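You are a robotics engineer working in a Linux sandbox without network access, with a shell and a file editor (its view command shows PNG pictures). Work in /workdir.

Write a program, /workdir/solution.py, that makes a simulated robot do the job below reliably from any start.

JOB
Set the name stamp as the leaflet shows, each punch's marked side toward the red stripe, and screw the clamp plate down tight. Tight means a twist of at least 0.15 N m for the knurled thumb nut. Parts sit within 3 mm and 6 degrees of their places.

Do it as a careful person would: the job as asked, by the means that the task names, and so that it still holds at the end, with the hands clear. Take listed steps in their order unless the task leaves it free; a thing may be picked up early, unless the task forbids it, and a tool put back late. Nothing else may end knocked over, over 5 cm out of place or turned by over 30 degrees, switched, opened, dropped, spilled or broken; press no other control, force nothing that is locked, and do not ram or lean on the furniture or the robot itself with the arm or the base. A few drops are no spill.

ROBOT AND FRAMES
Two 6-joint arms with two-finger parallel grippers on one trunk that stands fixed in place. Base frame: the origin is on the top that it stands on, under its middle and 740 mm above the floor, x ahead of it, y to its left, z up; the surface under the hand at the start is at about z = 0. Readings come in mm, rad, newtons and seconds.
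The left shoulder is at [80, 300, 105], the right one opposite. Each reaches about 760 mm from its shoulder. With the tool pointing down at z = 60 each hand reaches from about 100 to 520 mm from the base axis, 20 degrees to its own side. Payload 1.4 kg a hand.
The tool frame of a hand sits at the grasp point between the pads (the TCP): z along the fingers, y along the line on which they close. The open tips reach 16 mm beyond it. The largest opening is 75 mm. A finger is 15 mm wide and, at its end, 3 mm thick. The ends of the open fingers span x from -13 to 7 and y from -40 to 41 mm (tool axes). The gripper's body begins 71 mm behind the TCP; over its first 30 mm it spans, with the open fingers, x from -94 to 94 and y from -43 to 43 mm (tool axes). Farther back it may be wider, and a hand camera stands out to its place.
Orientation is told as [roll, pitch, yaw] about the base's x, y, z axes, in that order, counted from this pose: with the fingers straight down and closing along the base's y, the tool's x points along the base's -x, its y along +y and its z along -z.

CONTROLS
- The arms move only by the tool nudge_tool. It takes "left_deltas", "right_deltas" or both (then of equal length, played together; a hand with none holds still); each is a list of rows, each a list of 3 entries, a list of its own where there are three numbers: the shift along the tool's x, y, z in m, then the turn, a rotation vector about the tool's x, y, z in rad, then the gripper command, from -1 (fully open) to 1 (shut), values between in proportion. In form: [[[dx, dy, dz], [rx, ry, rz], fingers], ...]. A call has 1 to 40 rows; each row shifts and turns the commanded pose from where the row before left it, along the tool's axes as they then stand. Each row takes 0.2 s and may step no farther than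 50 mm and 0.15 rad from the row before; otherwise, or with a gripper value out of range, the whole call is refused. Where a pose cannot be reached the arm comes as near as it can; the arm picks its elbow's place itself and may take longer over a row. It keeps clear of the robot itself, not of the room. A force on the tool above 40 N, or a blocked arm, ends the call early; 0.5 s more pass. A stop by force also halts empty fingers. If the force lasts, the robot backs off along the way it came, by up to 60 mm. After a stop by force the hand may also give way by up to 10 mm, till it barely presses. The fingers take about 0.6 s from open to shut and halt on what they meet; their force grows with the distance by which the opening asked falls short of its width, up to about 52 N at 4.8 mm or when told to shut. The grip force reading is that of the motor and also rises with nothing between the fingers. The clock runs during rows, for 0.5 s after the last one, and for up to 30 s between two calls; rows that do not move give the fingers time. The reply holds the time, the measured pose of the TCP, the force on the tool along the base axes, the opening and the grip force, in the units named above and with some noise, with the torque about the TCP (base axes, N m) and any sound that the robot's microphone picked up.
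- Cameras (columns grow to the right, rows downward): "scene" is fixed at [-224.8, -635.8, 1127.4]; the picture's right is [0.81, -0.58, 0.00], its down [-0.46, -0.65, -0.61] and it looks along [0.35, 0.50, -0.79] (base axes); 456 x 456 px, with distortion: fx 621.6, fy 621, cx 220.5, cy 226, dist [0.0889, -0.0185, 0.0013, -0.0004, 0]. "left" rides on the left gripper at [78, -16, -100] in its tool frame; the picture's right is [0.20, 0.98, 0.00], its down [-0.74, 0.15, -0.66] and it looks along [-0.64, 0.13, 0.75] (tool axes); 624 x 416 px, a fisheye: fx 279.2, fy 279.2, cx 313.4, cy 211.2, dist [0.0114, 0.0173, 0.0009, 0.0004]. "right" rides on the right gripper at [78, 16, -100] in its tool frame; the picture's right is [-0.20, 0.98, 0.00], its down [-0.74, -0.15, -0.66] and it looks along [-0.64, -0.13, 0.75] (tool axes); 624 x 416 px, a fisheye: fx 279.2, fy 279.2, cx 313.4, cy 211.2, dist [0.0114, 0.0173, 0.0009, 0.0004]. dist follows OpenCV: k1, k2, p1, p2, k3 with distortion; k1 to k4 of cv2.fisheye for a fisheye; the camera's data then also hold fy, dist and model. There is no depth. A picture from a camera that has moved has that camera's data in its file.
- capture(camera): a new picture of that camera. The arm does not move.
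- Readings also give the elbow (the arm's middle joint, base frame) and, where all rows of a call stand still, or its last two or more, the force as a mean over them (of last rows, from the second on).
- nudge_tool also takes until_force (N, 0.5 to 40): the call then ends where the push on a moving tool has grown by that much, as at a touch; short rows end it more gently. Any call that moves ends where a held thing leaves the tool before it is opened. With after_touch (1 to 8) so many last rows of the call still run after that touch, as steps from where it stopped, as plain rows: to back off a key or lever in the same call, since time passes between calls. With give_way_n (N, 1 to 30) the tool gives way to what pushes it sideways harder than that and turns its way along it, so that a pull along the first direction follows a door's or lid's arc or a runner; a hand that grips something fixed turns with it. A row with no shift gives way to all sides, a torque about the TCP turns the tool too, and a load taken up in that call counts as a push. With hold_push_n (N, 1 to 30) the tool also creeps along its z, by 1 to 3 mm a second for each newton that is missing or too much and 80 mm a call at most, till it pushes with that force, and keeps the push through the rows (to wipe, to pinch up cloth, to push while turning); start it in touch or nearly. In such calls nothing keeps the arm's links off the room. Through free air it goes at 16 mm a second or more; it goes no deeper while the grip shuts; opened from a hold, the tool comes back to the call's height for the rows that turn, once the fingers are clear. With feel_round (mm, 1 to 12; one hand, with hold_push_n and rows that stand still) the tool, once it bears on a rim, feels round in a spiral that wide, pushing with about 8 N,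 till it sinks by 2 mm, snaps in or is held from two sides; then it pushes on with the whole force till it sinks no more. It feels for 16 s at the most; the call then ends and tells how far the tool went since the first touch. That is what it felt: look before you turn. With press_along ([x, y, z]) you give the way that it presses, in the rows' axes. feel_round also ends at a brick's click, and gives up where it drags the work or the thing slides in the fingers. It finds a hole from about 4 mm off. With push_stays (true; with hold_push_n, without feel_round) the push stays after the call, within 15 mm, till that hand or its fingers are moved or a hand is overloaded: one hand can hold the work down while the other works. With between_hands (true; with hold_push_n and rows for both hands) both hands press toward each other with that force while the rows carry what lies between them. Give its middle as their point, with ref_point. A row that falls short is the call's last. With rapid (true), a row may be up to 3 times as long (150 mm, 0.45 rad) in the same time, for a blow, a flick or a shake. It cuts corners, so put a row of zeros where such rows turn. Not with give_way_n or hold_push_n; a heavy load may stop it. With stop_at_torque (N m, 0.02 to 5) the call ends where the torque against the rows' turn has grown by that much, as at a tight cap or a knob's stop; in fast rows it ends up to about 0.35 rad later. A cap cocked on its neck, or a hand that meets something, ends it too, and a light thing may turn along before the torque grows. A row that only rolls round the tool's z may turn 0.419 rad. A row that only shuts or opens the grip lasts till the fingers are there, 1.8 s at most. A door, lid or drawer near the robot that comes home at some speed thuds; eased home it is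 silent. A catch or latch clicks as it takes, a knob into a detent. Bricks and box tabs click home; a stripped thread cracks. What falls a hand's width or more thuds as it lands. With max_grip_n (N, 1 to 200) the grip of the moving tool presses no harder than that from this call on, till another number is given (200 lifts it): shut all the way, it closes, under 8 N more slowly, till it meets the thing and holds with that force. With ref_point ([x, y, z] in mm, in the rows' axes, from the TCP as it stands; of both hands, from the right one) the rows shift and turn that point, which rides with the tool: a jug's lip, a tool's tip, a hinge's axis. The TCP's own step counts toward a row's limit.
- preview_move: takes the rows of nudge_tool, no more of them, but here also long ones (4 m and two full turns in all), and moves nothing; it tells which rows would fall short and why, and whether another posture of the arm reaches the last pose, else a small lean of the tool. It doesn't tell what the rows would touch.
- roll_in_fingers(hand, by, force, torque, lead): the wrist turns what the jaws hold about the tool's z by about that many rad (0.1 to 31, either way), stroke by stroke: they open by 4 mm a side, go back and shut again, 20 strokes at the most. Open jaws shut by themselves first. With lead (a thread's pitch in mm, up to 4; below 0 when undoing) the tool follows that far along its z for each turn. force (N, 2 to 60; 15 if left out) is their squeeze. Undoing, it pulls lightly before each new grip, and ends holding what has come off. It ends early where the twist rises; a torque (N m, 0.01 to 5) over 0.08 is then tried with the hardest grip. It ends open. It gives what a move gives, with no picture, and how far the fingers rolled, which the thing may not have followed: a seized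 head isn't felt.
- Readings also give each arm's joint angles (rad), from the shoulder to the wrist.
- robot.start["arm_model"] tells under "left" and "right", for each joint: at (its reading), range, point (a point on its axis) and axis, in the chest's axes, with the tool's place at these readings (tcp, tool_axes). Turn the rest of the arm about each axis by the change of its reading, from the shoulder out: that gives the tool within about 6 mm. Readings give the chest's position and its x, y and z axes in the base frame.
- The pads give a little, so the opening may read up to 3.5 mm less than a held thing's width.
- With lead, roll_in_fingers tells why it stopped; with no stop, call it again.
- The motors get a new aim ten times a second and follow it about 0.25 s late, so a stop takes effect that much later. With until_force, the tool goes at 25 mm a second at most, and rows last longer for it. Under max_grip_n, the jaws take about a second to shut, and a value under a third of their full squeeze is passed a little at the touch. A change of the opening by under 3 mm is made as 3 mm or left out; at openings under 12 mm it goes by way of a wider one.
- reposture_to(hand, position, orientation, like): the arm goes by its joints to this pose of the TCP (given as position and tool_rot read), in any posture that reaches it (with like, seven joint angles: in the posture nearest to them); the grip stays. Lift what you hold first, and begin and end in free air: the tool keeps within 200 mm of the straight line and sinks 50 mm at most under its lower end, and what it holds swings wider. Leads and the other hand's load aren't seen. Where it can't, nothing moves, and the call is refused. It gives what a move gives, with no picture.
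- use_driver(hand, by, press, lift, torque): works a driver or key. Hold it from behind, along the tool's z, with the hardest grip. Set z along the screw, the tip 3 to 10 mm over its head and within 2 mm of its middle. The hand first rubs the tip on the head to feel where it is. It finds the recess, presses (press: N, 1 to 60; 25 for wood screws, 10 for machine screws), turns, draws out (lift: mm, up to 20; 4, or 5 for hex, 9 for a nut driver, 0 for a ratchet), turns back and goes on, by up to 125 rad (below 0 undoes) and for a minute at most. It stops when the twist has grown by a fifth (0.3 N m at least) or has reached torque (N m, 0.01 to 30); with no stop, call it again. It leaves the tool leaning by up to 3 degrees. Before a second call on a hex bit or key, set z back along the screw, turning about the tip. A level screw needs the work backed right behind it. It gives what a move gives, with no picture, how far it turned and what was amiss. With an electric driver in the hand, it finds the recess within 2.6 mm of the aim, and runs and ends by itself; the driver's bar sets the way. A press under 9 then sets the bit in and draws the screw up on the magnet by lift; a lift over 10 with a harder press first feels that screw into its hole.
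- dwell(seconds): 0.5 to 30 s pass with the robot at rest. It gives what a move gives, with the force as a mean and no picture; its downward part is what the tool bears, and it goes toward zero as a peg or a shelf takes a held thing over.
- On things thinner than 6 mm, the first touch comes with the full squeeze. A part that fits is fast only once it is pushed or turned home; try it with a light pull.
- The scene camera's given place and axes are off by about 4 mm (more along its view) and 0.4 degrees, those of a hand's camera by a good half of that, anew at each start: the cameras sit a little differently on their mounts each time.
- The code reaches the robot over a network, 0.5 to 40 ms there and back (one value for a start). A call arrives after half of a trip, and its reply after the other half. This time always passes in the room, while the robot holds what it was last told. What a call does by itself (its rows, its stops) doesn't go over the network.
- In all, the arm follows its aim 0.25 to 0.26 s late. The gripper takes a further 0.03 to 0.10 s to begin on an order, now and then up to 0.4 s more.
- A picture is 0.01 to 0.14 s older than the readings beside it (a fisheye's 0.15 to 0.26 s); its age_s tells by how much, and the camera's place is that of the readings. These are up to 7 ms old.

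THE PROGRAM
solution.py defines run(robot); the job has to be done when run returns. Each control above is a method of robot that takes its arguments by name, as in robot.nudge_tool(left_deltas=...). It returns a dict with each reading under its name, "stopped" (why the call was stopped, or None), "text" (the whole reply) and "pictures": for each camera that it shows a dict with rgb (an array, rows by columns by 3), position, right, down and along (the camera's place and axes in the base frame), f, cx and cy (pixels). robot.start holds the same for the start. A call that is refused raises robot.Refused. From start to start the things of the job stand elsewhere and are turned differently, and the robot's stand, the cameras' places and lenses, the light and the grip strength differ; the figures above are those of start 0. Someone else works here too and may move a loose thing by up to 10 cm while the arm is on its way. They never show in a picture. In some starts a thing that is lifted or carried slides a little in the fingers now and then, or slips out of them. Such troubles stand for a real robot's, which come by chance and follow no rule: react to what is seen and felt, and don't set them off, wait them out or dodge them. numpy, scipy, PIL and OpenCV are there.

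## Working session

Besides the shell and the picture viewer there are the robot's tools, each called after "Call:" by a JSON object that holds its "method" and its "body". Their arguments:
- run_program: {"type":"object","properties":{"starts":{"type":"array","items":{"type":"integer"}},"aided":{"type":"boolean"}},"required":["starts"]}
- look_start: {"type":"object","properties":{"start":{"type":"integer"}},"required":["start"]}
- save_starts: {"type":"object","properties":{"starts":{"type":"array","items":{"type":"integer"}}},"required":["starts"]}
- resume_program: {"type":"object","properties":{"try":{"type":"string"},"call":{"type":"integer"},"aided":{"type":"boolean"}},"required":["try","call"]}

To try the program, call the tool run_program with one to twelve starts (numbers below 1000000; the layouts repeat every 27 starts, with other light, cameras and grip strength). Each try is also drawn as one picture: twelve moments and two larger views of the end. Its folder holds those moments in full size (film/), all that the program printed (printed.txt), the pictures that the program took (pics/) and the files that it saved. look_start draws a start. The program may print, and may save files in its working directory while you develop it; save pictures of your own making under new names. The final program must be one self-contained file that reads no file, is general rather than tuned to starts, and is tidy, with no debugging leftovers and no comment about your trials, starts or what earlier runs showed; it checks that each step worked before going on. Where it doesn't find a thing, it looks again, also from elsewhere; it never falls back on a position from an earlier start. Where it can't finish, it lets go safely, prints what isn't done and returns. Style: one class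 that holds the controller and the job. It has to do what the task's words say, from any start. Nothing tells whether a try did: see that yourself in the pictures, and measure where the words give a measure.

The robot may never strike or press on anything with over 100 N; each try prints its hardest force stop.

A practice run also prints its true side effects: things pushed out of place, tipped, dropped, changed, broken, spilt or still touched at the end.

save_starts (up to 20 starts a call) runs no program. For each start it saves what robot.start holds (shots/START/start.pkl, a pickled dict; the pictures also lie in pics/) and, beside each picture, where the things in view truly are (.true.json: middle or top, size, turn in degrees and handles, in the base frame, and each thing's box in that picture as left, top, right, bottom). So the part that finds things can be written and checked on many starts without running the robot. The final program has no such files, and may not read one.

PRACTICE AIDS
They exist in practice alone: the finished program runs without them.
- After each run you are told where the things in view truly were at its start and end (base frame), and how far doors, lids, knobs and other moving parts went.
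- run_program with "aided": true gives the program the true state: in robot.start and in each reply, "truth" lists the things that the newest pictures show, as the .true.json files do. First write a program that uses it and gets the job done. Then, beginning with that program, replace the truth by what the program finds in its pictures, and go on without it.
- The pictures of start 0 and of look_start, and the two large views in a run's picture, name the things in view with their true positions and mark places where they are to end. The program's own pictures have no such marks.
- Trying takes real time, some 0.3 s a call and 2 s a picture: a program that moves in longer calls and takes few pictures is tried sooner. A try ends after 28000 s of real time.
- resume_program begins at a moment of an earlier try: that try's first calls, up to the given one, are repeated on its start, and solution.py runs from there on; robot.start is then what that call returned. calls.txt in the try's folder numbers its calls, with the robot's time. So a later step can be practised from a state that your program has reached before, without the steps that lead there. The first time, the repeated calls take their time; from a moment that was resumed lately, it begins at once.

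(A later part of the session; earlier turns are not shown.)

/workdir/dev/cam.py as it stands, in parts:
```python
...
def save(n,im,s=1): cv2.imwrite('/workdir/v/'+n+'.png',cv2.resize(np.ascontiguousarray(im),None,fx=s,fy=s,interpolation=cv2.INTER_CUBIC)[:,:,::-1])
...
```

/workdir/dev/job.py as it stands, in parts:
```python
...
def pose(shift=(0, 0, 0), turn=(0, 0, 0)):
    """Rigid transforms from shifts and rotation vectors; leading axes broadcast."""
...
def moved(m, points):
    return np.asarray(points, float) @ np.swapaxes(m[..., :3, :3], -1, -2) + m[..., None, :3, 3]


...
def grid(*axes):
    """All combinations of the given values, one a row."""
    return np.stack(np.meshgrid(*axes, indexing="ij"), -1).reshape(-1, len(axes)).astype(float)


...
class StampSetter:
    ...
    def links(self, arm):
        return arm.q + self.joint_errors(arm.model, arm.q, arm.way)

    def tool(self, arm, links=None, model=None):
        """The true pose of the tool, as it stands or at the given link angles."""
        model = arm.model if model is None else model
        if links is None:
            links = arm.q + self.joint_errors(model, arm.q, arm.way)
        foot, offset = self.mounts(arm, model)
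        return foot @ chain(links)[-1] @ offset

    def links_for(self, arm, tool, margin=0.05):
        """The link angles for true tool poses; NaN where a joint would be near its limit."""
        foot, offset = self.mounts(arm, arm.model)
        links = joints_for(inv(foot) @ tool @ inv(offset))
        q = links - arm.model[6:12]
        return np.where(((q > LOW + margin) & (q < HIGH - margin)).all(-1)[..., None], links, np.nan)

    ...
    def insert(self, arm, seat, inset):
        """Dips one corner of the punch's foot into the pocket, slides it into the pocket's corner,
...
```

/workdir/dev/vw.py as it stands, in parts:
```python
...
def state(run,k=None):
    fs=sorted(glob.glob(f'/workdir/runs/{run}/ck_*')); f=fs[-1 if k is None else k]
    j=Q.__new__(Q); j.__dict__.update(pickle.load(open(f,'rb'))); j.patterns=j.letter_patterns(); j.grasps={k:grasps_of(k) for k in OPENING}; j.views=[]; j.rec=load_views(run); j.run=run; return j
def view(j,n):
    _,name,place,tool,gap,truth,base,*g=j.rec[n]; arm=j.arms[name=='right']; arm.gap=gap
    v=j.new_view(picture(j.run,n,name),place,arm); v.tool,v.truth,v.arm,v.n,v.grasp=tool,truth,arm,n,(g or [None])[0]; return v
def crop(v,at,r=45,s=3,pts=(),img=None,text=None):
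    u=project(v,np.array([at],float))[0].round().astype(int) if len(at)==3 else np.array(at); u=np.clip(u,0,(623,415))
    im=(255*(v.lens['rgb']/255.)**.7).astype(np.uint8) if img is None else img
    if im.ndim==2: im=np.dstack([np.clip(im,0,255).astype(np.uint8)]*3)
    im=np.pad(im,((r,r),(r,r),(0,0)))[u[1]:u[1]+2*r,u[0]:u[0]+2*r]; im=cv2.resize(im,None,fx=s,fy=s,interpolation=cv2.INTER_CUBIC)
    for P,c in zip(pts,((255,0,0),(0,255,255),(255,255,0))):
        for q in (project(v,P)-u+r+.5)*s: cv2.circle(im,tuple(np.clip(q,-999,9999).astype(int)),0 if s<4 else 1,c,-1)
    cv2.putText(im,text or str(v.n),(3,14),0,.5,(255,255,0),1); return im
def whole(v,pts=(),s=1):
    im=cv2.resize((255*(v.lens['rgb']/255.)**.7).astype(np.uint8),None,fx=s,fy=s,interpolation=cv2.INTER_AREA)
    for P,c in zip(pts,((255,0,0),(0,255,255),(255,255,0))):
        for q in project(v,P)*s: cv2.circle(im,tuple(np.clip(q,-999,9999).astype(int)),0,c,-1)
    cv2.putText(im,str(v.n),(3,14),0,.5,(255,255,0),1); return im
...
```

Call:
{"method": "run_program", "body": {"starts": [41,62,64,63,65,40,46,47,49], "aided": true}}

```text
start 41: the program ran to its end; ended at 2471 s after 1166 calls; force stops 0; side effects: none; picture: runs/022_start41/film.png
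truly, at the start (base frame, mm): letter punch middle [102.0, -179.0, 8.0], turned 69.0 degrees; letter punch middle [375.0, 191.0, 25.0], turned 150.0 degrees; letter punch middle [93.0, 130.0, 8.0], turned -134.0 degrees; letter punch middle [376.0, 233.0, 25.0], turned -172.0 degrees; letter punch middle [169.0, -242.0, 25.0], turned -65.0 degrees; letter punch middle [391.0, 74.0, 25.0], turned -170.0 degrees; letter punch middle [361.0, -343.0, 25.0], turned 134.0 degrees; letter punch middle [269.0, 315.0, 25.0], turned 81.0 degrees; letter punch middle [265.0, 30.0, 25.0], turned 116.0 degrees; letter punch middle [105.0, 191.0, 8.0], turned 76.0 degrees; letter punch middle [418.0, 209.0, 25.0], turned 16.0 degrees; letter punch middle [101.0, -105.0, 8.0], turned -91.0 degrees; letter punch middle [427.0, -126.0, 25.0], turned 115.0 degrees; clamp plate middle [210.0, 0.0, 22.0], turned -90.0 degrees; knurled thumb nut middle [442.0, 140.0, 14.0], turned 154.0 degrees; knurled thumb nut middle [429.0, -200.0, 14.0], turned 86.0 degrees
truly, at the end (base frame, mm): letter punch middle [340.0, -66.0, 31.0], turned -90.0 degrees; letter punch middle [340.0, -47.0, 31.0], turned -90.0 degrees; letter punch middle [340.0, -28.0, 31.0], turned -89.0 degrees; letter punch middle [310.0, -18.0, 31.0], turned -90.0 degrees; letter punch middle [310.0, 0.0, 31.0], turned -89.0 degrees; letter punch middle [340.0, 29.0, 31.0], turned -89.0 degrees; letter punch middle [340.0, 48.0, 31.0], turned -89.0 degrees; letter punch middle [340.0, 67.0, 31.0], turned -90.0 degrees; letter punch middle [310.0, -38.0, 31.0], turned -89.0 degrees; letter punch middle [340.0, -9.0, 31.0], turned -89.0 degrees; letter punch middle [341.0, 10.0, 31.0], turned -90.0 degrees; letter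 punch middle [310.0, 38.0, 31.0], turned -90.0 degrees; letter punch middle [310.0, 19.0, 31.0], turned -89.0 degrees; clamp plate middle [326.0, 1.0, 30.0], turned -90.0 degrees; knurled thumb nut middle [325.0, 112.0, 38.0], turned -12.0 degrees; knurled thumb nut middle [384.0, -171.0, 14.0], turned -128.0 degrees
Trouble with punch 3 of line 2: the punch has slid in the fingers.
Trouble with the right nut: the nut does not catch the thread.
Trouble with the right nut: the nut is no longer where it was seen.
Trouble with the right nut: the nut does not catch the thread.
Trouble with the right nut: the nut does not catch the thread.
Trouble with the right nut: the nut does not catch the thread.
Trouble with the right nut: the nut does not catch the thread.
Trouble with the right nut: the nut does not catch the thread.
Trouble with the right nut: the nut does not catch the thread.
Not done: the right nut.

start 62: the program ran to its end; ended at 1219 s after 606 calls; force stops 0; side effects: none; picture: runs/022_start62/film.png
truly, at the start (base frame, mm): letter punch middle [221.0, -192.0, 25.0], turned -116.0 degrees; letter punch middle [315.0, 137.0, 25.0], turned -145.0 degrees; letter punch middle [270.0, 430.0, 25.0], turned -78.0 degrees; letter punch middle [447.0, 165.0, 25.0], turned -163.0 degrees; letter punch middle [262.0, -78.0, 25.0], turned 8.0 degrees; letter punch middle [443.0, 43.0, 25.0], turned -66.0 degrees; letter punch middle [429.0, -151.0, 25.0], turned 18.0 degrees; letter punch middle [498.0, 426.0, 25.0], turned -45.0 degrees; letter punch middle [395.0, -25.0, 25.0], turned -51.0 degrees; letter punch middle [285.0, 337.0, 25.0], turned -2.0 degrees; letter punch middle [528.0, 224.0, 8.0], turned -135.0 degrees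; letter punch middle [173.0, -141.0, 16.0], turned -83.0 degrees; letter punch middle [442.0, 127.0, 25.0], turned 102.0 degrees; clamp plate middle [260.0, 150.0, 22.0], turned -90.0 degrees; knurled thumb nut middle [459.0, 236.0, 14.0], turned 65.0 degrees; knurled thumb nut middle [458.0, -23.0, 14.0], turned 76.0 degrees
truly, at the end (base frame, mm): letter punch middle [390.0, 84.0, 31.0], turned -90.0 degrees; letter punch middle [390.0, 103.0, 31.0], turned -90.0 degrees; letter punch middle [390.0, 122.0, 31.0], turned -90.0 degrees; letter punch middle [390.0, 141.0, 31.0], turned -90.0 degrees; letter punch middle [390.0, 160.0, 31.0], turned -90.0 degrees; letter punch middle [360.0, 169.0, 31.0], turned -90.0 degrees; letter punch middle [390.0, 198.0, 31.0], turned -90.0 degrees; letter punch middle [390.0, 217.0, 31.0], turned -91.0 degrees; letter punch middle [360.0, 112.0, 31.0], turned -90.0 degrees; letter punch middle [360.0, 131.0, 31.0], turned -89.0 degrees; letter punch middle [360.0, 150.0, 31.0], turned -90.0 degrees; letter punch middle [360.0, 188.0, 31.0], turned -90.0 degrees; letter punch middle [390.0, 179.0, 31.0], turned -90.0 degrees; clamp plate middle [375.0, 151.0, 30.0], turned -90.0 degrees; knurled thumb nut middle [375.0, 262.0, 38.0], turned -99.0 degrees; knurled thumb nut middle [375.0, 38.0, 38.0], turned -31.0 degrees
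Trouble with punch 6 of line 1: the punch has slid in the fingers.

start 64: the program ran to its end; ended at 1272 s after 672 calls; force stops 0; side effects: none; picture: runs/022_start64/film.png
truly, at the start (base frame, mm): letter punch middle [186.0, -157.0, 25.0], turned 12.0 degrees; letter punch middle [495.0, 323.0, 25.0], turned 75.0 degrees; letter punch middle [159.0, 297.0, 16.0], turned -13.0 degrees; letter punch middle [494.0, 258.0, 25.0], turned 82.0 degrees; letter punch middle [152.0, 95.0, 8.0], turned -68.0 degrees; letter punch middle [383.0, 316.0, 25.0], turned 39.0 degrees; letter punch middle [452.0, -175.0, 25.0], turned 134.0 degrees; letter punch middle [403.0, 443.0, 25.0], turned -123.0 degrees; letter punch middle [430.0, -116.0, 25.0], turned -100.0 degrees; letter punch middle [204.0, 125.0, 25.0], turned 109.0 degrees; letter punch middle [490.0, 225.0, 25.0], turned 135.0 degrees; letter punch middle [199.0, -67.0, 25.0], turned -136.0 degrees; letter punch middle [435.0, -21.0, 25.0], turned -154.0 degrees; clamp plate middle [260.0, 100.0, 22.0], turned -90.0 degrees; knurled thumb nut middle [447.0, 28.0, 14.0], turned 92.0 degrees; knurled thumb nut middle [438.0, 112.0, 14.0], turned -135.0 degrees
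truly, at the end (base frame, mm): letter punch middle [389.0, 34.0, 31.0], turned -90.0 degrees; letter punch middle [389.0, 53.0, 31.0], turned -90.0 degrees; letter punch middle [390.0, 72.0, 31.0], turned -90.0 degrees; letter punch middle [359.0, 81.0, 31.0], turned -90.0 degrees; letter punch middle [360.0, 100.0, 31.0], turned -90.0 degrees; letter punch middle [359.0, 119.0, 31.0], turned -90.0 degrees; letter punch middle [389.0, 147.0, 31.0], turned -90.0 degrees; letter punch middle [390.0, 109.0, 31.0], turned -90.0 degrees; letter punch middle [390.0, 90.0, 31.0], turned -90.0 degrees; letter punch middle [389.0, 167.0, 31.0], turned -90.0 degrees; letter punch middle [389.0, 129.0, 31.0], turned -90.0 degrees; letter punch middle [359.0, 138.0, 31.0], turned -90.0 degrees; clamp plate middle [374.0, 99.0, 30.0], turned -90.0 degrees; knurled thumb nut middle [375.0, -12.0, 38.0], turned 58.0 degrees; knurled thumb nut middle [374.0, 212.0, 38.0], turned -104.0 degrees; spare punch middle [326.0, -176.0, 25.0], turned -85.0 degrees

start 63: the program ran to its end; ended at 2466 s after 1215 calls; force stops 1, the hardest at 40 N; side effects: none; picture: runs/022_start63/film.png
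truly, at the start (base frame, mm): letter punch middle [102.0, -155.0, 8.0], turned -95.0 degrees; letter punch middle [394.0, 111.0, 25.0], turned -9.0 degrees; letter punch middle [144.0, -75.0, 25.0], turned -147.0 degrees; letter punch middle [450.0, -27.0, 25.0], turned 7.0 degrees; letter punch middle [138.0, 50.0, 25.0], turned 170.0 degrees; letter punch middle [258.0, 200.0, 25.0], turned 140.0 degrees; letter punch middle [330.0, -339.0, 25.0], turned -80.0 degrees; letter punch middle [305.0, 294.0, 25.0], turned -73.0 degrees; letter punch middle [452.0, -113.0, 25.0], turned -37.0 degrees; letter punch middle [161.0, 198.0, 25.0], turned 144.0 degrees; letter punch middle [423.0, 36.0, 25.0], turned -86.0 degrees; letter punch middle [185.0, -338.0, 25.0], turned -90.0 degrees; letter punch middle [296.0, 155.0, 25.0], turned 122.0 degrees; clamp plate middle [210.0, 0.0, 22.0], turned -90.0 degrees; knurled thumb nut middle [386.0, 225.0, 14.0], turned -97.0 degrees; knurled thumb nut middle [403.0, -155.0, 14.0], turned 107.0 degrees
truly, at the end (base frame, mm): letter punch middle [341.0, -66.0, 31.0], turned -90.0 degrees; letter punch middle [341.0, -47.0, 31.0], turned -90.0 degrees; letter punch middle [341.0, -28.0, 31.0], turned -90.0 degrees; letter punch middle [310.0, -19.0, 31.0], turned -90.0 degrees; letter punch middle [340.0, 10.0, 31.0], turned -91.0 degrees; letter punch middle [311.0, 19.0, 31.0], turned -90.0 degrees; letter punch middle [341.0, 48.0, 31.0], turned -90.0 degrees; letter punch middle [311.0, 0.0, 31.0], turned -90.0 degrees; letter punch middle [311.0, -38.0, 31.0], turned -90.0 degrees; letter punch middle [340.0, -9.0, 31.0], turned -90.0 degrees; letter punch middle [341.0, 67.0, 31.0], turned -90.0 degrees;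 letter punch middle [311.0, 39.0, 31.0], turned -90.0 degrees; letter punch middle [341.0, 29.0, 31.0], turned -90.0 degrees; clamp plate middle [326.0, 0.0, 30.0], turned -91.0 degrees; knurled thumb nut middle [326.0, 112.0, 38.0], turned -103.0 degrees; knurled thumb nut middle [331.0, -176.0, 14.0], turned 29.0 degrees
Trouble with punch 4 of line 1: stopped in row 7 (left hand): the held thing left the tool; the commanded pose is now the measured one.
Trouble with punch 4 of line 1: the punch does not go into its pocket.
Trouble with punch 4 of line 1: the punch is no longer where it was seen.
Trouble with punch 6 of line 1: stopped in row 16 (left hand): the held thing left the tool; the commanded pose is now the measured one.
Trouble with punch 5 of line 2: the hand does not get down to the punch.
Trouble with punch 5 of line 2: stopped in row 5 (right hand): the held thing left the tool; the commanded pose is now the measured one.
Trouble with the right nut: stopped in row 15 (right hand): the force on the tool passed its limit at 40 N (the readings are from after the stop); the commanded pose is now the measured one.
Trouble with the right nut: the nut is no longer where it was seen.
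Trouble with the right nut: the nut does not catch the thread.
Trouble with the right nut: stopped in row 7 (right hand): the held thing left the tool; the commanded pose is now the measured one.
Trouble with the right nut: the nut does not catch the thread.
Trouble with the right nut: the nut does not catch the thread.
Trouble with the right nut: the nut does not catch the thread.
Trouble with the right nut: the nut does not catch the thread.
Not done: the right nut.

start 65: the program ran to its end; ended at 1291 s after 621 calls; force stops 0; side effects: none; picture: runs/022_start65/film.png
truly, at the start (base frame, mm): letter punch middle [336.0, 217.0, 25.0], turned 15.0 degrees; letter punch middle [206.0, 91.0, 25.0], turned 153.0 degrees; letter punch middle [341.0, 252.0, 25.0], turned 168.0 degrees; letter punch middle [188.0, -145.0, 25.0], turned 146.0 degrees; letter punch middle [437.0, -1.0, 25.0], turned -106.0 degrees; letter punch middle [431.0, -269.0, 25.0], turned -179.0 degrees; letter punch middle [348.0, 407.0, 25.0], turned -115.0 degrees; letter punch middle [453.0, -83.0, 25.0], turned 175.0 degrees; letter punch middle [262.0, 384.0, 25.0], turned -19.0 degrees; letter punch middle [452.0, 67.0, 25.0], turned 74.0 degrees; letter punch middle [232.0, -286.0, 25.0], turned -135.0 degrees; letter punch middle [498.0, 110.0, 25.0], turned 9.0 degrees; clamp plate middle [260.0, 50.0, 22.0], turned -90.0 degrees; knurled thumb nut middle [501.0, 51.0, 14.0], turned 52.0 degrees; knurled thumb nut middle [486.0, -19.0, 14.0], turned 7.0 degrees; spare punch middle [326.0, -226.0, 25.0], turned -85.0 degrees
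truly, at the end (base frame, mm): letter punch middle [390.0, 3.0, 31.0], turned -90.0 degrees; letter punch middle [390.0, 22.0, 31.0], turned -90.0 degrees; letter punch middle [360.0, 31.0, 31.0], turned -90.0 degrees; letter punch middle [390.0, 60.0, 31.0], turned -90.0 degrees; letter punch middle [360.0, 69.0, 31.0], turned -90.0 degrees; letter punch middle [390.0, 98.0, 31.0], turned -90.0 degrees; letter punch middle [390.0, 117.0, 31.0], turned -90.0 degrees; letter punch middle [360.0, 12.0, 31.0], turned -90.0 degrees; letter punch middle [390.0, 41.0, 31.0], turned -90.0 degrees; letter punch middle [360.0, 50.0, 31.0], turned -90.0 degrees; letter punch middle [360.0, 88.0, 31.0], turned -90.0 degrees; letter punch middle [390.0, 79.0, 31.0], turned -90.0 degrees; clamp plate middle [375.0, 50.0, 30.0], turned -90.0 degrees; knurled thumb nut middle [375.0, 162.0, 38.0], turned -175.0 degrees; spare punch middle [326.0, -226.0, 25.0], turned -85.0 degrees; spare punch middle [326.0, -178.0, 25.0], turned -93.0 degrees

start 40: the program ran to its end; ended at 1244 s after 631 calls; force stops 0; side effects: none; picture: runs/022_start40/film.png
truly, at the start (base frame, mm): letter punch middle [237.0, -168.0, 25.0], turned 51.0 degrees; letter punch middle [256.0, 148.0, 25.0], turned -82.0 degrees; letter punch middle [140.0, 109.0, 25.0], turned 144.0 degrees; letter punch middle [395.0, 115.0, 25.0], turned -152.0 degrees; letter punch middle [113.0, 40.0, 16.0], turned -57.0 degrees; letter punch middle [384.0, 186.0, 25.0], turned -31.0 degrees; letter punch middle [405.0, -297.0, 25.0], turned -56.0 degrees; letter punch middle [269.0, 290.0, 25.0], turned -150.0 degrees; letter punch middle [424.0, -70.0, 25.0], turned 129.0 degrees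; letter punch middle [167.0, 211.0, 25.0], turned -157.0 degrees; letter punch middle [451.0, 124.0, 25.0], turned -102.0 degrees; letter punch middle [105.0, -30.0, 8.0], turned -97.0 degrees; letter punch middle [378.0, -25.0, 25.0], turned 177.0 degrees; clamp plate middle [210.0, 0.0, 22.0], turned -90.0 degrees; knurled thumb nut middle [450.0, 52.0, 14.0], turned 10.0 degrees; knurled thumb nut middle [439.0, -228.0, 14.0], turned -101.0 degrees
truly, at the end (base frame, mm): letter punch middle [340.0, -67.0, 31.0], turned -90.0 degrees; letter punch middle [340.0, -47.0, 31.0], turned -90.0 degrees; letter punch middle [340.0, -29.0, 31.0], turned -90.0 degrees; letter punch middle [340.0, -9.0, 31.0], turned -90.0 degrees; letter punch middle [340.0, 10.0, 31.0], turned -90.0 degrees; letter punch middle [310.0, 19.0, 31.0], turned -90.0 degrees; letter punch middle [340.0, 47.0, 31.0], turned -90.0 degrees; letter punch middle [310.0, 0.0, 31.0], turned -90.0 degrees; letter punch middle [310.0, -38.0, 31.0], turned -90.0 degrees; letter punch middle [310.0, -19.0, 31.0], turned -90.0 degrees; letter punch middle [340.0, 66.0, 31.0], turned -90.0 degrees; letter punch middle [310.0, 38.0, 31.0], turned -90.0 degrees; letter punch middle [340.0, 29.0, 31.0], turned -90.0 degrees; clamp plate middle [325.0, 0.0, 30.0], turned -90.0 degrees; knurled thumb nut middle [326.0, 112.0, 38.0], turned 98.0 degrees; knurled thumb nut middle [325.0, -112.0, 38.0], turned 118.0 degrees

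start 46: the program ran to its end; ended at 1376 s after 694 calls; force stops 0; side effects: none; picture: runs/022_start46/film.png
truly, at the start (base frame, mm): letter punch middle [113.0, -165.0, 16.0], turned 71.0 degrees; letter punch middle [289.0, 57.0, 25.0], turned -92.0 degrees; letter punch middle [105.0, -63.0, 8.0], turned 92.0 degrees; letter punch middle [250.0, 86.0, 25.0], turned 3.0 degrees; letter punch middle [178.0, -434.0, 25.0], turned -9.0 degrees; letter punch middle [378.0, 54.0, 25.0], turned -38.0 degrees; letter punch middle [383.0, -373.0, 25.0], turned -14.0 degrees; letter punch middle [380.0, 142.0, 25.0], turned -67.0 degrees; letter punch middle [432.0, -122.0, 25.0], turned 139.0 degrees; letter punch middle [395.0, -36.0, 25.0], turned -105.0 degrees; letter punch middle [166.0, -382.0, 25.0], turned -87.0 degrees; letter punch middle [420.0, -81.0, 25.0], turned 136.0 degrees; clamp plate middle [210.0, -100.0, 22.0], turned -90.0 degrees; knurled thumb nut middle [435.0, 17.0, 14.0], turned 73.0 degrees; knurled thumb nut middle [447.0, -235.0, 14.0], turned 172.0 degrees; spare punch middle [276.0, -280.0, 25.0], turned -84.0 degrees
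truly, at the end (base frame, mm): letter punch middle [340.0, -166.0, 31.0], turned -90.0 degrees; letter punch middle [340.0, -147.0, 31.0], turned -90.0 degrees; letter punch middle [340.0, -128.0, 31.0], turned -89.0 degrees; letter punch middle [340.0, -109.0, 31.0], turned -90.0 degrees; letter punch middle [310.0, -100.0, 31.0], turned -90.0 degrees; letter punch middle [310.0, -81.0, 31.0], turned -90.0 degrees; letter punch middle [340.0, -52.0, 31.0], turned -90.0 degrees; letter punch middle [340.0, -33.0, 31.0], turned -90.0 degrees; letter punch middle [310.0, -138.0, 31.0], turned -90.0 degrees; letter punch middle [310.0, -119.0, 31.0], turned -90.0 degrees; letter punch middle [340.0, -90.0, 31.0], turned -90.0 degrees; letter punch middle [310.0, -61.0, 31.0], turned -90.0 degrees; letter punch middle [340.0, -71.0, 31.0], turned -90.0 degrees; clamp plate middle [325.0, -100.0, 30.0], turned -90.0 degrees; knurled thumb nut middle [325.0, -212.0, 38.0], turned -176.0 degrees; knurled thumb nut middle [325.0, 12.0, 38.0], turned 177.0 degrees

start 47: the program ran to its end; ended at 1452 s after 719 calls; force stops 0; side effects: none; picture: runs/022_start47/film.png
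truly, at the start (base frame, mm): letter punch middle [232.0, -313.0, 25.0], turned -91.0 degrees; letter punch middle [498.0, 151.0, 25.0], turned 175.0 degrees; letter punch middle [165.0, 268.0, 16.0], turned 28.0 degrees; letter punch middle [342.0, 257.0, 25.0], turned 91.0 degrees; letter punch middle [155.0, 74.0, 8.0], turned 4.0 degrees; letter punch middle [312.0, 192.0, 25.0], turned 110.0 degrees; letter punch middle [494.0, -253.0, 25.0], turned -168.0 degrees; letter punch middle [438.0, 288.0, 25.0], turned 12.0 degrees; letter punch middle [485.0, -177.0, 25.0], turned -137.0 degrees; letter punch middle [161.0, 140.0, 16.0], turned 93.0 degrees; letter punch middle [436.0, 146.0, 25.0], turned 84.0 degrees; letter punch middle [144.0, -205.0, 8.0], turned -80.0 degrees; letter punch middle [441.0, -62.0, 25.0], turned -117.0 degrees; clamp plate middle [260.0, 50.0, 22.0], turned -90.0 degrees; knurled thumb nut middle [498.0, 215.0, 14.0], turned -138.0 degrees; knurled thumb nut middle [450.0, 79.0, 14.0], turned 10.0 degrees
truly, at the end (base frame, mm): letter punch middle [390.0, -17.0, 31.0], turned -90.0 degrees; letter punch middle [390.0, 2.0, 31.0], turned -90.0 degrees; letter punch middle [390.0, 21.0, 31.0], turned -90.0 degrees; letter punch middle [390.0, 40.0, 31.0], turned -90.0 degrees; letter punch middle [360.0, 50.0, 31.0], turned -90.0 degrees; letter punch middle [390.0, 78.0, 31.0], turned -90.0 degrees; letter punch middle [391.0, 97.0, 31.0], turned -90.0 degrees; letter punch middle [390.0, 59.0, 31.0], turned -91.0 degrees; letter punch middle [360.0, 12.0, 31.0], turned -90.0 degrees; letter punch middle [360.0, 31.0, 31.0], turned -90.0 degrees; letter punch middle [391.0, 116.0, 31.0], turned -90.0 degrees; letter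 punch middle [361.0, 88.0, 31.0], turned -90.0 degrees; letter punch middle [361.0, 69.0, 31.0], turned -90.0 degrees; clamp plate middle [376.0, 49.0, 30.0], turned -90.0 degrees; knurled thumb nut middle [376.0, 162.0, 38.0], turned -146.0 degrees; knurled thumb nut middle [375.0, -62.0, 38.0], turned 33.0 degrees

start 49: the program ran to its end; ended at 1200 s after 626 calls; force stops 0; side effects: none; picture: runs/022_start49/film.png
truly, at the start (base frame, mm): letter punch middle [291.0, -217.0, 25.0], turned 117.0 degrees; letter punch middle [504.0, 355.0, 25.0], turned -72.0 degrees; letter punch middle [200.0, 243.0, 25.0], turned -22.0 degrees; letter punch middle [462.0, 306.0, 25.0], turned -74.0 degrees; letter punch middle [208.0, 167.0, 25.0], turned -104.0 degrees; letter punch middle [495.0, 116.0, 25.0], turned 0.0 degrees; letter punch middle [471.0, -97.0, 25.0], turned 66.0 degrees; letter punch middle [479.0, 432.0, 25.0], turned -169.0 degrees; letter punch middle [441.0, 91.0, 25.0], turned -51.0 degrees; letter punch middle [148.0, 467.0, 8.0], turned 161.0 degrees; letter punch middle [316.0, 285.0, 25.0], turned 91.0 degrees; letter punch middle [175.0, -69.0, 16.0], turned 90.0 degrees; letter punch middle [311.0, 164.0, 25.0], turned -148.0 degrees; clamp plate middle [260.0, 150.0, 22.0], turned -90.0 degrees; knurled thumb nut middle [467.0, 207.0, 14.0], turned -129.0 degrees; knurled thumb nut middle [423.0, -31.0, 14.0], turned 4.0 degrees
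truly, at the end (base frame, mm): letter punch middle [389.0, 84.0, 31.0], turned -90.0 degrees; letter punch middle [389.0, 103.0, 31.0], turned -90.0 degrees; letter punch middle [389.0, 122.0, 31.0], turned -90.0 degrees; letter punch middle [389.0, 141.0, 31.0], turned -90.0 degrees; letter punch middle [359.0, 150.0, 31.0], turned -90.0 degrees; letter punch middle [359.0, 188.0, 31.0], turned -90.0 degrees; letter punch middle [389.0, 198.0, 31.0], turned -90.0 degrees; letter punch middle [389.0, 217.0, 31.0], turned -90.0 degrees; letter punch middle [359.0, 113.0, 31.0], turned -90.0 degrees; letter punch middle [359.0, 132.0, 31.0], turned -90.0 degrees; letter punch middle [389.0, 160.0, 31.0], turned -90.0 degrees; letter punch middle [359.0, 169.0, 31.0], turned -90.0 degrees; letter punch middle [389.0, 179.0, 31.0], turned -90.0 degrees; clamp plate middle [374.0, 151.0, 30.0], turned -90.0 degrees; knurled thumb nut middle [375.0, 262.0, 38.0], turned 65.0 degrees; knurled thumb nut middle [374.0, 38.0, 38.0], turned 87.0 degrees
Trouble with punch 2 of line 1: the punch is no longer where it was seen.
Trouble with punch 5 of line 2: the punch is no longer where it was seen.
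```

```bash
cd /workdir; for s in 41 63; do echo == $s; awk '/== the right nut/{p=1} p' runs/022_start$s/log.txt | grep -v -E "strays |mark |things" | cut -c1-200 | head -75; done
```

```text
== 41
747 1540 == the right nut real 1620 cpu 250 MB 360
747 1540   plan nut [ 134. -200.] 4.6 direct right 0.0 0.0
752 1550    measure nut None [ 1.31 -0.05  0.    0.    0.    0.  ] 0.78
758 1559    at grasp [-0.25 -0.13 -0.07  0.15 -0.14 -0.12]
759 1560    holds 9.9 [ 0.09 -1.24 -0.16  0.43 -0.15  0.  ]
768 1572    over stud [-0.46  0.54 45.37]
769 1573    on stud [-0.06 -0.87 44.1 ]
770 1581    turned [-4.57  2.05 41.59]
771 1582    pulled [-3.9   1.35 46.66] 9.9
779 1597    over stud [-0.14 -0.11 46.02]
780 1598    on stud [ 0.38  0.62 43.25]
781 1606    turned [-2.6   0.3  42.33]
782 1607    pulled [-2.32 -0.39 48.99] 9.9
791 1623    over stud [ 0.22 -2.04 43.98]
792 1625    on stud [ 0.18 -0.9  43.18]
793 1632    turned [ 0.42  0.48 43.13]
794 1633    pulled [-0.04  0.99 50.21] 9.9
798 1644    over stud [-0.02  0.16 45.54]
799 1646    on stud [-0.24  0.35 43.35]
800 1653    turned [-0.68  0.34 43.2 ]
801 1654    pulled [-0.92  0.49 49.88] 9.9
801 1654 TROUBLE the right nut the nut does not catch the thread
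801 1654 == the right nut real 1767 cpu 253 MB 360
806 1663    put [ 1.82 -0.08  0.42]
808 1667   plan nut [  42. -176.] 4.7 direct right 0.0 0.0
811 1673    measure nut None [4.94 0.08 0.   0.   0.   0.  ] 0.29
811 1673 TROUBLE the right nut the nut is no longer where it was seen
811 1673 == the right nut real 1784 cpu 255 MB 360
817 1682   examine nut [  39.83 -174.09   19.9 ] 2 match 0.58 rival 0.00 free 0.58 [  35.6  -177.23   21.66] [0.76 0.65 0.  ] [  35.46 -177.02   21.36] [ 0.76  0.65 -0.  ]
817 1682   plan nut [  36. -177.] 25.4 left -70.0 1.5 -> [-64. 148.] [ 0.   -0.71  0.71] 1 17
822 1702    measure nut None [-0.54  0.   -0.26  0.   -0.   -0.  ] 0.41
828 1710    at grasp [ 0.3   0.87 -0.81 -0.31  0.04 -0.04]
829 1712    holds 24.9 [ 0.87  0.64 -0.87 -0.26  0.09 -0.03]
835 1729    put [-0.37 -0.41 -0.67]
842 1739   examine nut [-65.16 150.    19.9 ] 2 match 0.72 rival 0.00 free 0.83 [-65.05 151.51   9.2 ] [0. 0. 1.] [-64.48 152.44  10.18] [-0.07 -0.17  0.98]
842 1739   plan nut [-65. 152.] 12.7 direct right 0
846 1751    measure nut None [ 0.05 -0.22  0.    0.    0.    0.  ] 0.77
849 1757    at grasp [-0.11 -0.32 -1.51 -0.08  0.1  -0.21]
850 1758    holds 24.9 [-0.18 -0.3  -1.4  -0.12  0.05 -0.43]
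858 1769    over stud [-0.11  0.48 45.28]
859 1771    on stud [ 0.44  0.84 38.78]
860 1778    turned [-1.11  0.62 39.58]
861 1780    pulled [-1.14 -1.21 49.56] 24.9
868 1793    over stud [ 0.37 -0.16 45.79]
869 1795    on stud [-0.5   0.21 39.61]
870 1802    turned [-0.46  0.45 39.28]
871 1803    pulled [-0.16 -0.09 46.86] 24.9
878 1817    over stud [ 0.28  0.1  45.15]
879 1819    on stud [ 0.71 -0.11 43.26]
880 1826    turned [-0.49  0.19 41.11]
881 1827    pulled [ 0.02 -1.42 51.13] 24.9
886 1839    over stud [-0.08  0.27 45.68]
887 1840    on stud [ 0.84  0.37 43.13]
888 1848    turned [-1.16  0.21 40.92]
889 1849    pulled [-0.04 -0.   50.28] 24.9
889 1849 TROUBLE the right nut the nut does not catch the thread
889 1849 == the right nut real 1948 cpu 271 MB 360
894 1859    put [-0.31 -0.74 -0.22]
896 1863   plan nut [ 108. -129.] 5.5 direct right 0.0 0.0
899 1866    measure nut None [0.13 0.17 0.   0.   0.   0.  ] 0.8
900 1870    at grasp [-0.22  0.14 -0.01 -0.24 -0.02 -0.48]
901 1871    holds 24.6 [-0.37  0.3   0.19 -0.24 -0.07 -0.48]
910 1883    over stud [ 1.66 -0.85 47.13]
911 1885    on stud [ 1.97 -1.42 44.68]
912 1893    turned [ 0.34 -0.89 37.71]
913 1895    pulled [-1.01 -0.47 44.17] 24.6
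921 1910    over stud [-0.44 -0.24 44.79]
922 1911    on stud [-0.92 -0.41 39.88]
923 1919    turned [ 0.24 -0.8  37.61]
924 1920    pulled [ 0.25 -0.77 44.92] 24.6
931 1934    over stud [ 0.21 -0.43 45.36]
932 1936    on stud [ 0.95 -0.6  44.36]
933 1944    turned [-0.99  0.1  43.93]
934 1945    pulled [-2.16 -0.67 50.75] 24.6
942 1959    over stud [ 0.28  0.3  46.99]
== 63
890 1760 == the right nut real 1774 cpu 254 MB 359
890 1760   plan nut [ 108. -155.] 4.6 direct right 0.0 0.0
896 1772    measure nut None [ 0.52 -0.22  0.    0.    0.   -0.  ] 0.78
897 1776   !! stopped in row 15 (right hand): the force on the tool passed its limit at 40 N (the readings are from after the stop); the commanded pose is now the measured one
897 1776 TROUBLE the right nut stopped in row 15 (right hand): the force on the tool passed its limit at 40 N (the readings are from after the stop); the commanded pose is now the measured one
897 1776 == the right nut real 1783 cpu 255 MB 359
897 1776   plan nut [ 108. -155.] 5.2 direct right 0.0 0.0
902 1786    measure nut None [-8.25  7.54  0.    0.    0.   -0.  ] 0.24
902 1786 TROUBLE the right nut the nut is no longer where it was seen
902 1786 == the right nut real 1789 cpu 255 MB 359
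910 1796   examine nut [ 117.9  -148.99   19.9 ] 3 match 0.58 rival 0.00 free 0.58 [ 122.24 -146.67   21.66] [-0.91 -0.41  0.  ] [ 122.4  -146.97   21.05] [-0.91 -0.4   0.  ]
910 1796   plan nut [ 122. -147.] 18.8 right -60.0 0.0 -> [ -85. -140.] [ 0.24 -0.66  0.71] 1 12
914 1808    measure nut None [ 0.8   0.   -0.28  0.   -0.   -0.  ] 0.63
915 1812    at grasp [-0.47  0.19 -0.49  0.11 -0.13  0.21]
916 1813    holds 24.5 [-0.35 -0.12 -0.32  0.16 -0.01  0.21]
921 1826    put [-0.03  0.24 -0.68]
927 1834   examine nut [ -81.  -137.    19.9] 2 match 0.76 rival 0.00 free 0.77 [ -85.79 -137.99    9.2 ] [0. 0. 1.] [ -85.64 -138.06    9.68] [-0.02 -0.01  1.  ]
927 1834   plan nut [ -86. -138.] 4.3 direct right 0.0 0.0
930 1838    measure nut None [-0.17 -0.05  0.    0.    0.   -0.  ] 0.73
932 1843    at grasp [-0.56 -0.3   0.07 -0.02 -0.1  -0.25]
933 1844    holds 24.5 [-0.29  0.7   0.09 -0.3  -0.11 -0.24]
942 1855    over stud [ 0.31  0.87 46.22]
943 1857    on stud [ 0.15  0.42 38.73]
944 1864    turned [ 0.45 -0.03 37.18]
945 1866    pulled [-0.88  0.92 43.75] 24.5
954 1882    over stud [ 0.23  0.39 44.51]
955 1884    on stud [ 1.14  0.75 40.25]
956 1891    turned [ 0.13 -0.41 39.99]
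957 1892    pulled [ 0.27  0.31 47.37] 24.5
966 1908    over stud [-0.95  0.8  43.64]
967 1910    on stud [-1.5   0.34 44.1 ]
968 1917    turned [-0.05 -0.37 37.86]
969 1919    pulled [-0.27 -0.55 44.07] 24.5
974 1931    over stud [-0.18 -0.3  45.42]
975 1932    on stud [ 0.05  0.2  39.36]
976 1940    turned [-0.14 -0.04 38.17]
977 1941    pulled [ 0.08 -0.68 45.11] 24.2
977 1941 TROUBLE the right nut the nut does not catch the thread
977 1941 == the right nut real 1954 cpu 269 MB 359
983 1956    put [0.7  0.25 0.82]
985 1959   plan nut [  81. -172.] 5.0 direct right 0.0 0.0
988 1966    measure nut None [-0.04 -1.03  0.    0.    0.   -0.  ] 0.76
989 1970    at grasp [-0.2   0.11 -0.66 -0.04  0.22  0.24]
990 1971    holds 25.0 [-0.19  0.11 -0.55 -0.04  0.16  0.13]
991 1974   !! stopped in row 7 (right hand): the held thing left the tool; the commanded pose is now the measured one
991 1974 TROUBLE the right nut stopped in row 7 (right hand): the held thing left the tool; the commanded pose is now the measured one
991 1974 == the right nut real 1981 cpu 270 MB 359
1000 1984   examine nut [  85.9  -172.17   19.9 ] 3 match 0.73 rival 0.00 free 0.74 [  85.9  -172.17    9.2 ] [0. 0. 1.] [  85.69 -173.4     8.73] [0.03 0.12 0.99]
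1000 1984   plan nut [  86. -172.] 5.2 direct right 0.0 0.0
1003 1993    measure nut None [-0.14 -0.08  0.    0.    0.    0.  ] 0.8
1004 1997    at grasp [ 0.27 -0.27 -0.81  0.16  0.09 -0.27]
1005 1998    holds 25.0 [ 0.53  0.15 -0.5   0.16  0.14 -0.26]
1015 2011    over stud [ 0.11  0.16 44.73]
1016 2012    on stud [-0.7   0.7  40.82]
1017 2020    turned [-0.95 -1.26 36.93]
1018 2022    pulled [-0.3  -1.2  42.35] 25.0
1023 2034    over stud [-0.02 -0.27 45.44]
1024 2035    on stud [-0.42 -0.49 39.73]
1025 2042    turned [-0.82  0.43 36.34]
1026 2044    pulled [-0.32 -1.04 40.67] 24.8
1033 2058    over stud [ 0.34  0.23 45.25]
1034 2060    on stud [ 0.55  0.23 41.  ]
1035 2067    turned [-1.01 -0.66 38.62]
1036 2068    pulled [-1.91 -1.14 46.17] 24.8
1041 2080    over stud [-0.1   0.36 45.26]
1042 2082    on stud [ 0.68  0.38 38.34]
1043 2089    turned [-0.28 -1.1  37.98]
1044 2091    pulled [-1.22 -1.59 45.26] 24.8
1044 2091 TROUBLE the right nut the nut does not catch the thread
1044 2091 == the right nut real 2116 cpu 276 MB 359
1050 2100    put [-2.21 -0.14  0.01]
1052 2104   plan nut [  78. -172.] 4.8 direct right 0.0 0.0
1055 2107    measure nut None [-0.51 -0.27  0.    0.    0.    0.  ] 0.75
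1058 2112    at grasp [-0.06  0.99  0.05 -0.17 -0.06  0.11]
1059 2113    holds 24.5 [-0.2   1.46  0.23 -0.34 -0.06  0.11]
```

```bash
cd /workdir && python3 - <<'E'
import sys; sys.path.insert(0,'/workdir/dev')
from vw import *
import glob
ims=[]
for run,items in (('022_start41',((752,(134,-200)),(811,(36,-177)),(822,(36,-177)),(846,(-65,152)),(899,(108,-129)))),('022_start63',((896,(108,-155)),(902,(122,-147)),(914,(122,-147)),(930,(-86,-138)),(1003,(86,-172))))):
    j=state(run)
    for n,xy in items:
        v=view(j,n); ims.append(crop(v,(*xy,15),40,3))
        print(run,n,[(t['centre'],t['tilt'],t['yaw']) for t in v.truth if 'nut' in t['name']], moved(inv(j.base),[(*xy,15)]))
cam.save('a',cam.grid(ims,5))
E
sed -n 750,760p runs/022_start41/calls.txt; sed -n 890,898p runs/022_start63/calls.txt
```

```text
022_start41 752 [([325.0, 112.0, 38.0], 0, -12.0), ([429.0, -200.0, 14.0], 0, 86.0)] [[ 430. -200.   15.]]
022_start41 811 [([325.0, 112.0, 38.0], 0, -12.0), ([335.0, -173.0, 22.0], 90, -50.0)] [[ 332. -177.   15.]]
022_start41 822 [([325.0, 112.0, 38.0], 0, -12.0), ([335.0, -173.0, 22.0], 90, -50.0)] [[ 332. -177.   15.]]
022_start41 846 [([325.0, 112.0, 38.0], 0, -12.0), ([230.0, 152.0, 14.0], 180, -167.0)] [[231. 152.  15.]]
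022_start41 899 [([325.0, 112.0, 38.0], 0, -12.0), ([403.0, -128.0, 14.0], 180, 111.0)] [[ 404. -129.   15.]]
022_start63 896 [([326.0, 113.0, 38.0], 0, -103.0), ([403.0, -155.0, 14.0], 0, 107.0)] [[ 396. -159.   15.]]
022_start63 902 [([326.0, 113.0, 38.0], 0, -103.0), ([412.0, -149.0, 22.0], 90, 114.0)] [[ 410. -151.   15.]]
022_start63 914 [([326.0, 113.0, 38.0], 0, -103.0), ([412.0, -149.0, 22.0], 90, 114.0)] [[ 410. -151.   15.]]
022_start63 930 [([326.0, 113.0, 38.0], 0, -103.0), ([209.0, -137.0, 14.0], 180, -146.0)] [[ 202. -142.   15.]]
022_start63 1003 [([326.0, 113.0, 38.0], 0, -103.0), ([381.0, -172.0, 14.0], 180, -148.0)] [[ 374. -176.   15.]]
750 1545.0 s preview_move
751 1550.5 s nudge_tool
752 1550.5 s capture
753 1554.4 s nudge_tool
754 1555.3 s nudge_tool
755 1556.2 s nudge_tool
756 1557.2 s nudge_tool
757 1558.1 s nudge_tool
758 1559.0 s nudge_tool
759 1560.1 s nudge_tool
760 1562.4 s nudge_tool
890 1760.5 s nudge_tool
891 1762.4 s nudge_tool
892 1763.1 s reposture_to
893 1766.4 s nudge_tool
894 1766.5 s preview_move
895 1772.1 s nudge_tool
896 1772.2 s capture
897 1776.0 s nudge_tool
898 1776.3 s preview_move
```

View /workdir/v/a.png

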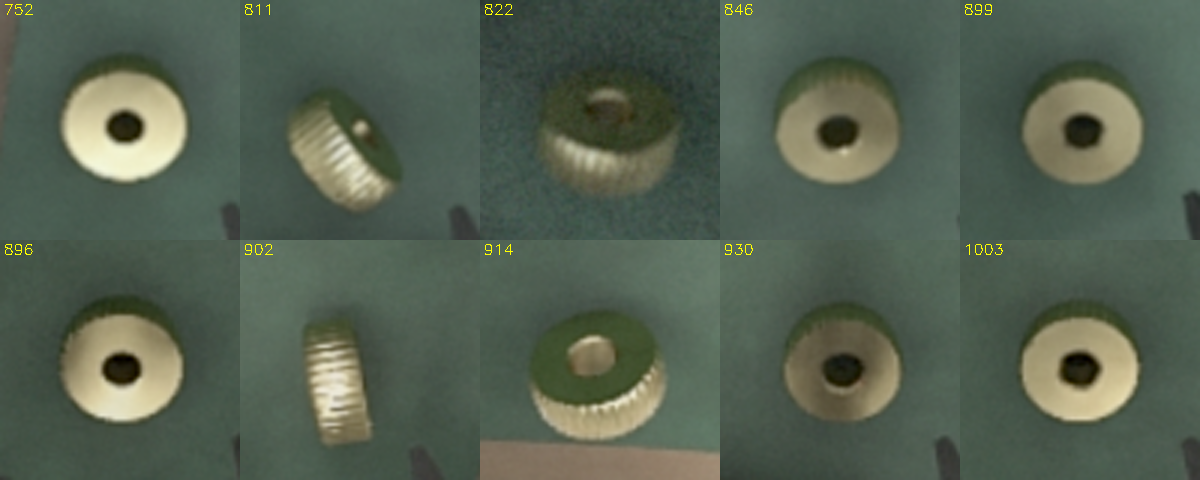

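```bash
cd /workdir && python3 - <<'E'
import sys; sys.path.insert(0,'/workdir/dev')
from vw import *
import glob
ims=[]
for run,items in (('022_start41',((752,(135.3,-200)),(899,(108,-129)))),('022_start63',((896,(108.5,-155)),(1003,(86,-172))))):
    j=state(run)
    for n,xy in items:
        v=view(j,n); ims.append(whole(v))
        print(run,n,j.rec[n][4], 'nut in tool',moved(inv(v.tool),[(*xy,17)]), 'links',j.links_for(v.arm,v.tool,margin=-1))
cam.save('a',cam.grid(ims,2))
E
grep -B3 -A12 "== the right nut" runs/022_start41/log.txt | head -20 | cut -c1-200;grep -B3 -A6 "== the right nut" runs/022_start63/log.txt | head -10 | cut -c1-200
```

```text
022_start41 752 39.0 nut in tool [[ 3.25  1.45 59.53]] links [ 0.38  0.44  1.51  1.19 -0.01 -1.59]
022_start41 899 39.0 nut in tool [[-0.49  1.1  60.91]] links [ 0.52  0.6   1.27  1.29 -0.   -0.67]
022_start63 896 39.0 nut in tool [[ 4.2  -0.77 55.88]] links [ 0.52  0.44  1.52  1.19 -0.02 -1.48]
022_start63 1003 38.5 nut in tool [[ 1.98  1.09 60.52]] links [ 0.5   0.4   1.57  1.19 -0.01 -1.17]
744 1536    regrip 33.5 [-0.5   0.28 33.49]
746 1539    twist 0.8 [-0.39, -0.15, 0.33]
746 1539    stroke 0.91 [-0.49  0.28 33.82] [-0.39, -0.15, 0.33] 24.3
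747 1540 == the right nut real 1620 cpu 250 MB 360
747 1540   plan nut [ 134. -200.] 4.6 direct right 0.0 0.0
752 1550    measure nut None [ 1.31 -0.05  0.    0.    0.    0.  ] 0.78
758 1559    at grasp [-0.25 -0.13 -0.07  0.15 -0.14 -0.12]
759 1560    holds 9.9 [ 0.09 -1.24 -0.16  0.43 -0.15  0.  ]
768 1572    over stud [-0.46  0.54 45.37]
769 1573    on stud [-0.06 -0.87 44.1 ]
770 1581    turned [-4.57  2.05 41.59]
771 1582    pulled [-3.9   1.35 46.66] 9.9
779 1597    over stud [-0.14 -0.11 46.02]
780 1598    on stud [ 0.38  0.62 43.25]
781 1606    turned [-2.6   0.3  42.33]
782 1607    pulled [-2.32 -0.39 48.99] 9.9
--
800 1653    turned [-0.68  0.34 43.2 ]
801 1654    pulled [-0.92  0.49 49.88] 9.9
801 1654 TROUBLE the right nut the nut does not catch the thread
889 1759    twist 0.8 [0.27, 0.12, 0.34]
889 1759    stroke 0.88 [ 0.31  0.24 34.35] [0.27, 0.12, 0.34] 24.2
890 1760   !! left hand out of reach, approached as far as the arm can: row 1 (row 1: the arm can't take that pose from this posture; short by 0.0 mm and 0.052 rad)
890 1760 == the right nut real 1774 cpu 254 MB 359
890 1760   plan nut [ 108. -155.] 4.6 direct right 0.0 0.0
896 1772    measure nut None [ 0.52 -0.22  0.    0.    0.   -0.  ] 0.78
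897 1776   !! stopped in row 15 (right hand): the force on the tool passed its limit at 40 N (the readings are from after the stop); the commanded pose is now the measured one
897 1776 TROUBLE the right nut stopped in row 15 (right hand): the force on the tool passed its limit at 40 N (the readings are from after the stop); the commanded pose is now the measured one
897 1776 == the right nut real 1783 cpu 255 MB 359
897 1776   plan nut [ 108. -155.] 5.2 direct right 0.0 0.0
```

View /workdir/v/a.png

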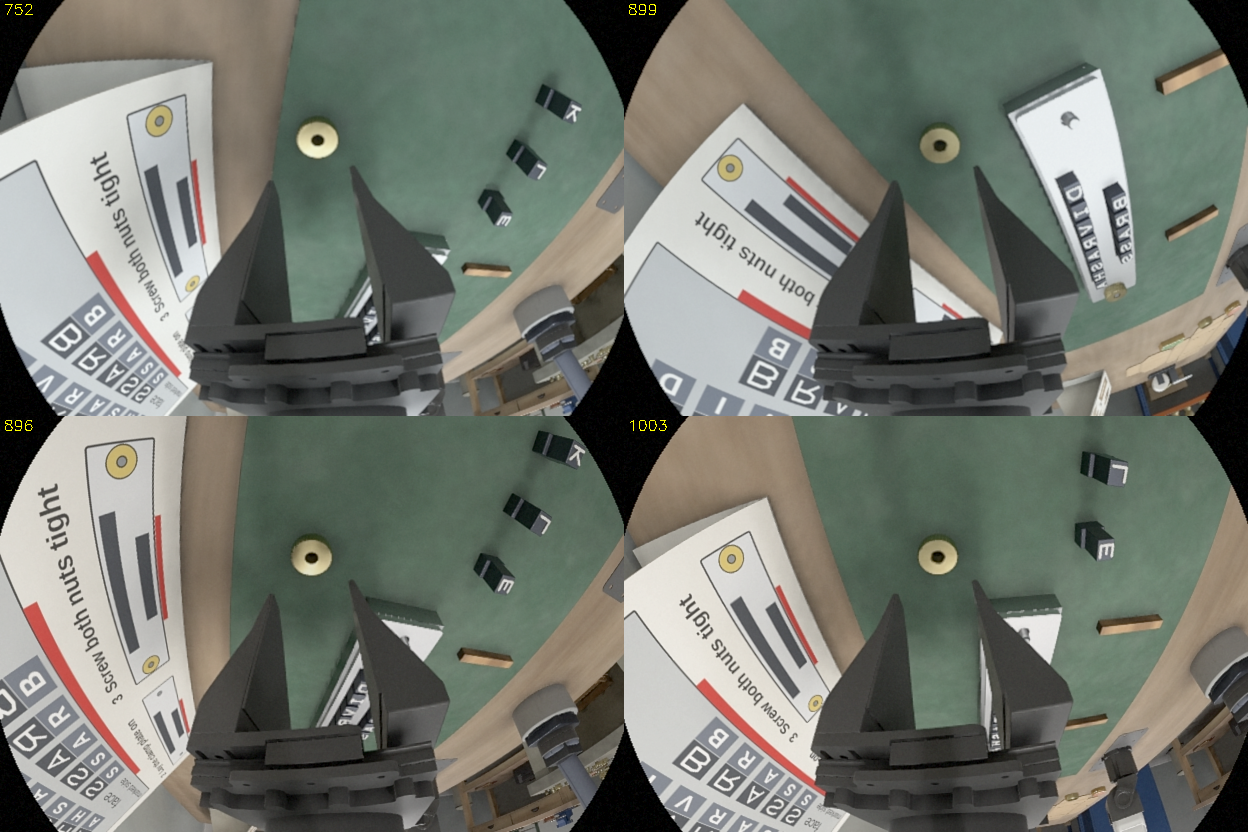

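```bash
cd /workdir && python3 - <<'E'
import sys; sys.path.insert(0,'/workdir/dev')
from vw import *
import glob
run='022_start63'
fs=sorted(glob.glob(f'runs/{run}/ck_*')); k=[i for i,f in enumerate(fs) if f.endswith('_897.pkl')][0]
j=state(run,k); arm=j.arms[1]
nut=[t for t in j.things if t.kind=='nut' and not t.seat][0]
print(nut.pose[:3,3], j.tool(arm)[:3,3], moved(inv(j.tool(arm))@nut.pose,[8*Z]))
print(arm.reply['text'][:900])
print(arm.lead*1000); print(arm.way, arm.model[30:])
v=view(j,896); print(v.tool[:3,3], j.links_for(arm,v.tool), j.links(arm))
j0=state(run,k-1); print(j0.arms[1].lead*1000)
E
grep -h "at grasp" -B1 runs/022_*/log.txt | awk '/measure/{n=$1; kind=$4} /at grasp/{print kind, $1-n}' | sort | uniq -c
```

```text
[ 107.76 -155.44    9.2 ] [ 107.37 -161.67   27.56] [[-5.75 -2.83 10.26]]
clock: 1776.0
left_position: [322.1, 397.4, 202.5]
left_tool_rot: [-0.014, -0.292, 0.408]
left_contact_force: [1.4, -0.6, -0.7]
left_wrist_torque: [0.0, -0.01, 0.03]
left_finger_gap: 39.2
left_gripper_force: 0.0
left_joint angles: [-0.363, -0.03, 0.0, 1.532, 1.346, 1.569, 0.044]
left_elbow: [70.9, 304.1, 369.0]
right_position: [403.8, -165.1, 25.7]
right_tool_rot: [0.019, 0.05, 1.958]
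right_contact_force: [-0.3, 0.6, 3.2]
right_wrist_torque: [0.02, 0.01, 0.01]
right_finger_gap: 39.0
right_gripper_force: 0.2
right_joint angles: [0.513, 0.461, 0.0, 1.665, 1.042, 1.618, -1.443]
right_elbow: [179.8, -231.9, 340.9]
right joints allow a turn about the tool's z of: [3.665, -0.524]
chest position: [-0.0, 0.0, 105.1]
chest axes: [[1.0, 0.0, 0.0001], [0.0, 1.0, 0.0], [-0.0001, 0.0, 1.0]]
stops so far: 1, the hardest at 40 N
stopped in row 15 (right hand): the force on the tool passed its limit at 
[[  5.96   0.     0.38   0.  ]
 [  6.63  13.01 -14.   -17.53]
 [ 14.86   9.02  -0.67  12.46]
 [  9.12  -1.9    9.41   5.76]
 [ 11.95  23.99   7.03  33.3 ]
 [ 17.23  -0.     3.39   0.  ]]
[ 1.  1.  1. -1.  1.  1.] [-0.52 -0.02 -0.03 -0.   -0.    0.  ]
[ 106.34 -152.29   72.93] [ 0.52  0.44  1.53  1.18 -0.02 -1.48] [ 0.51  0.47  1.67  1.01  0.01 -1.48]
[[  6.23   0.     0.79   0.  ]
 [  3.84  13.04 -17.59 -17.48]
 [ 10.41   9.76   7.82  13.18]
 [ 14.61  -2.31   1.19   5.39]
 [ 14.22  23.74   2.51  33.52]
 [ 19.02  -0.     0.77   0.  ]]
     10 nut 1
      9 nut 2
      5 nut 3
      3 nut 4
      3 nut 5
      5 nut 6
      4 plate 1
      2 plate 3
      2 plate 4
      1 plate 5
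     51 punch 1
     48 punch 2
     33 punch 3
     24 punch 4
     15 punch 5
     22 punch 6
```

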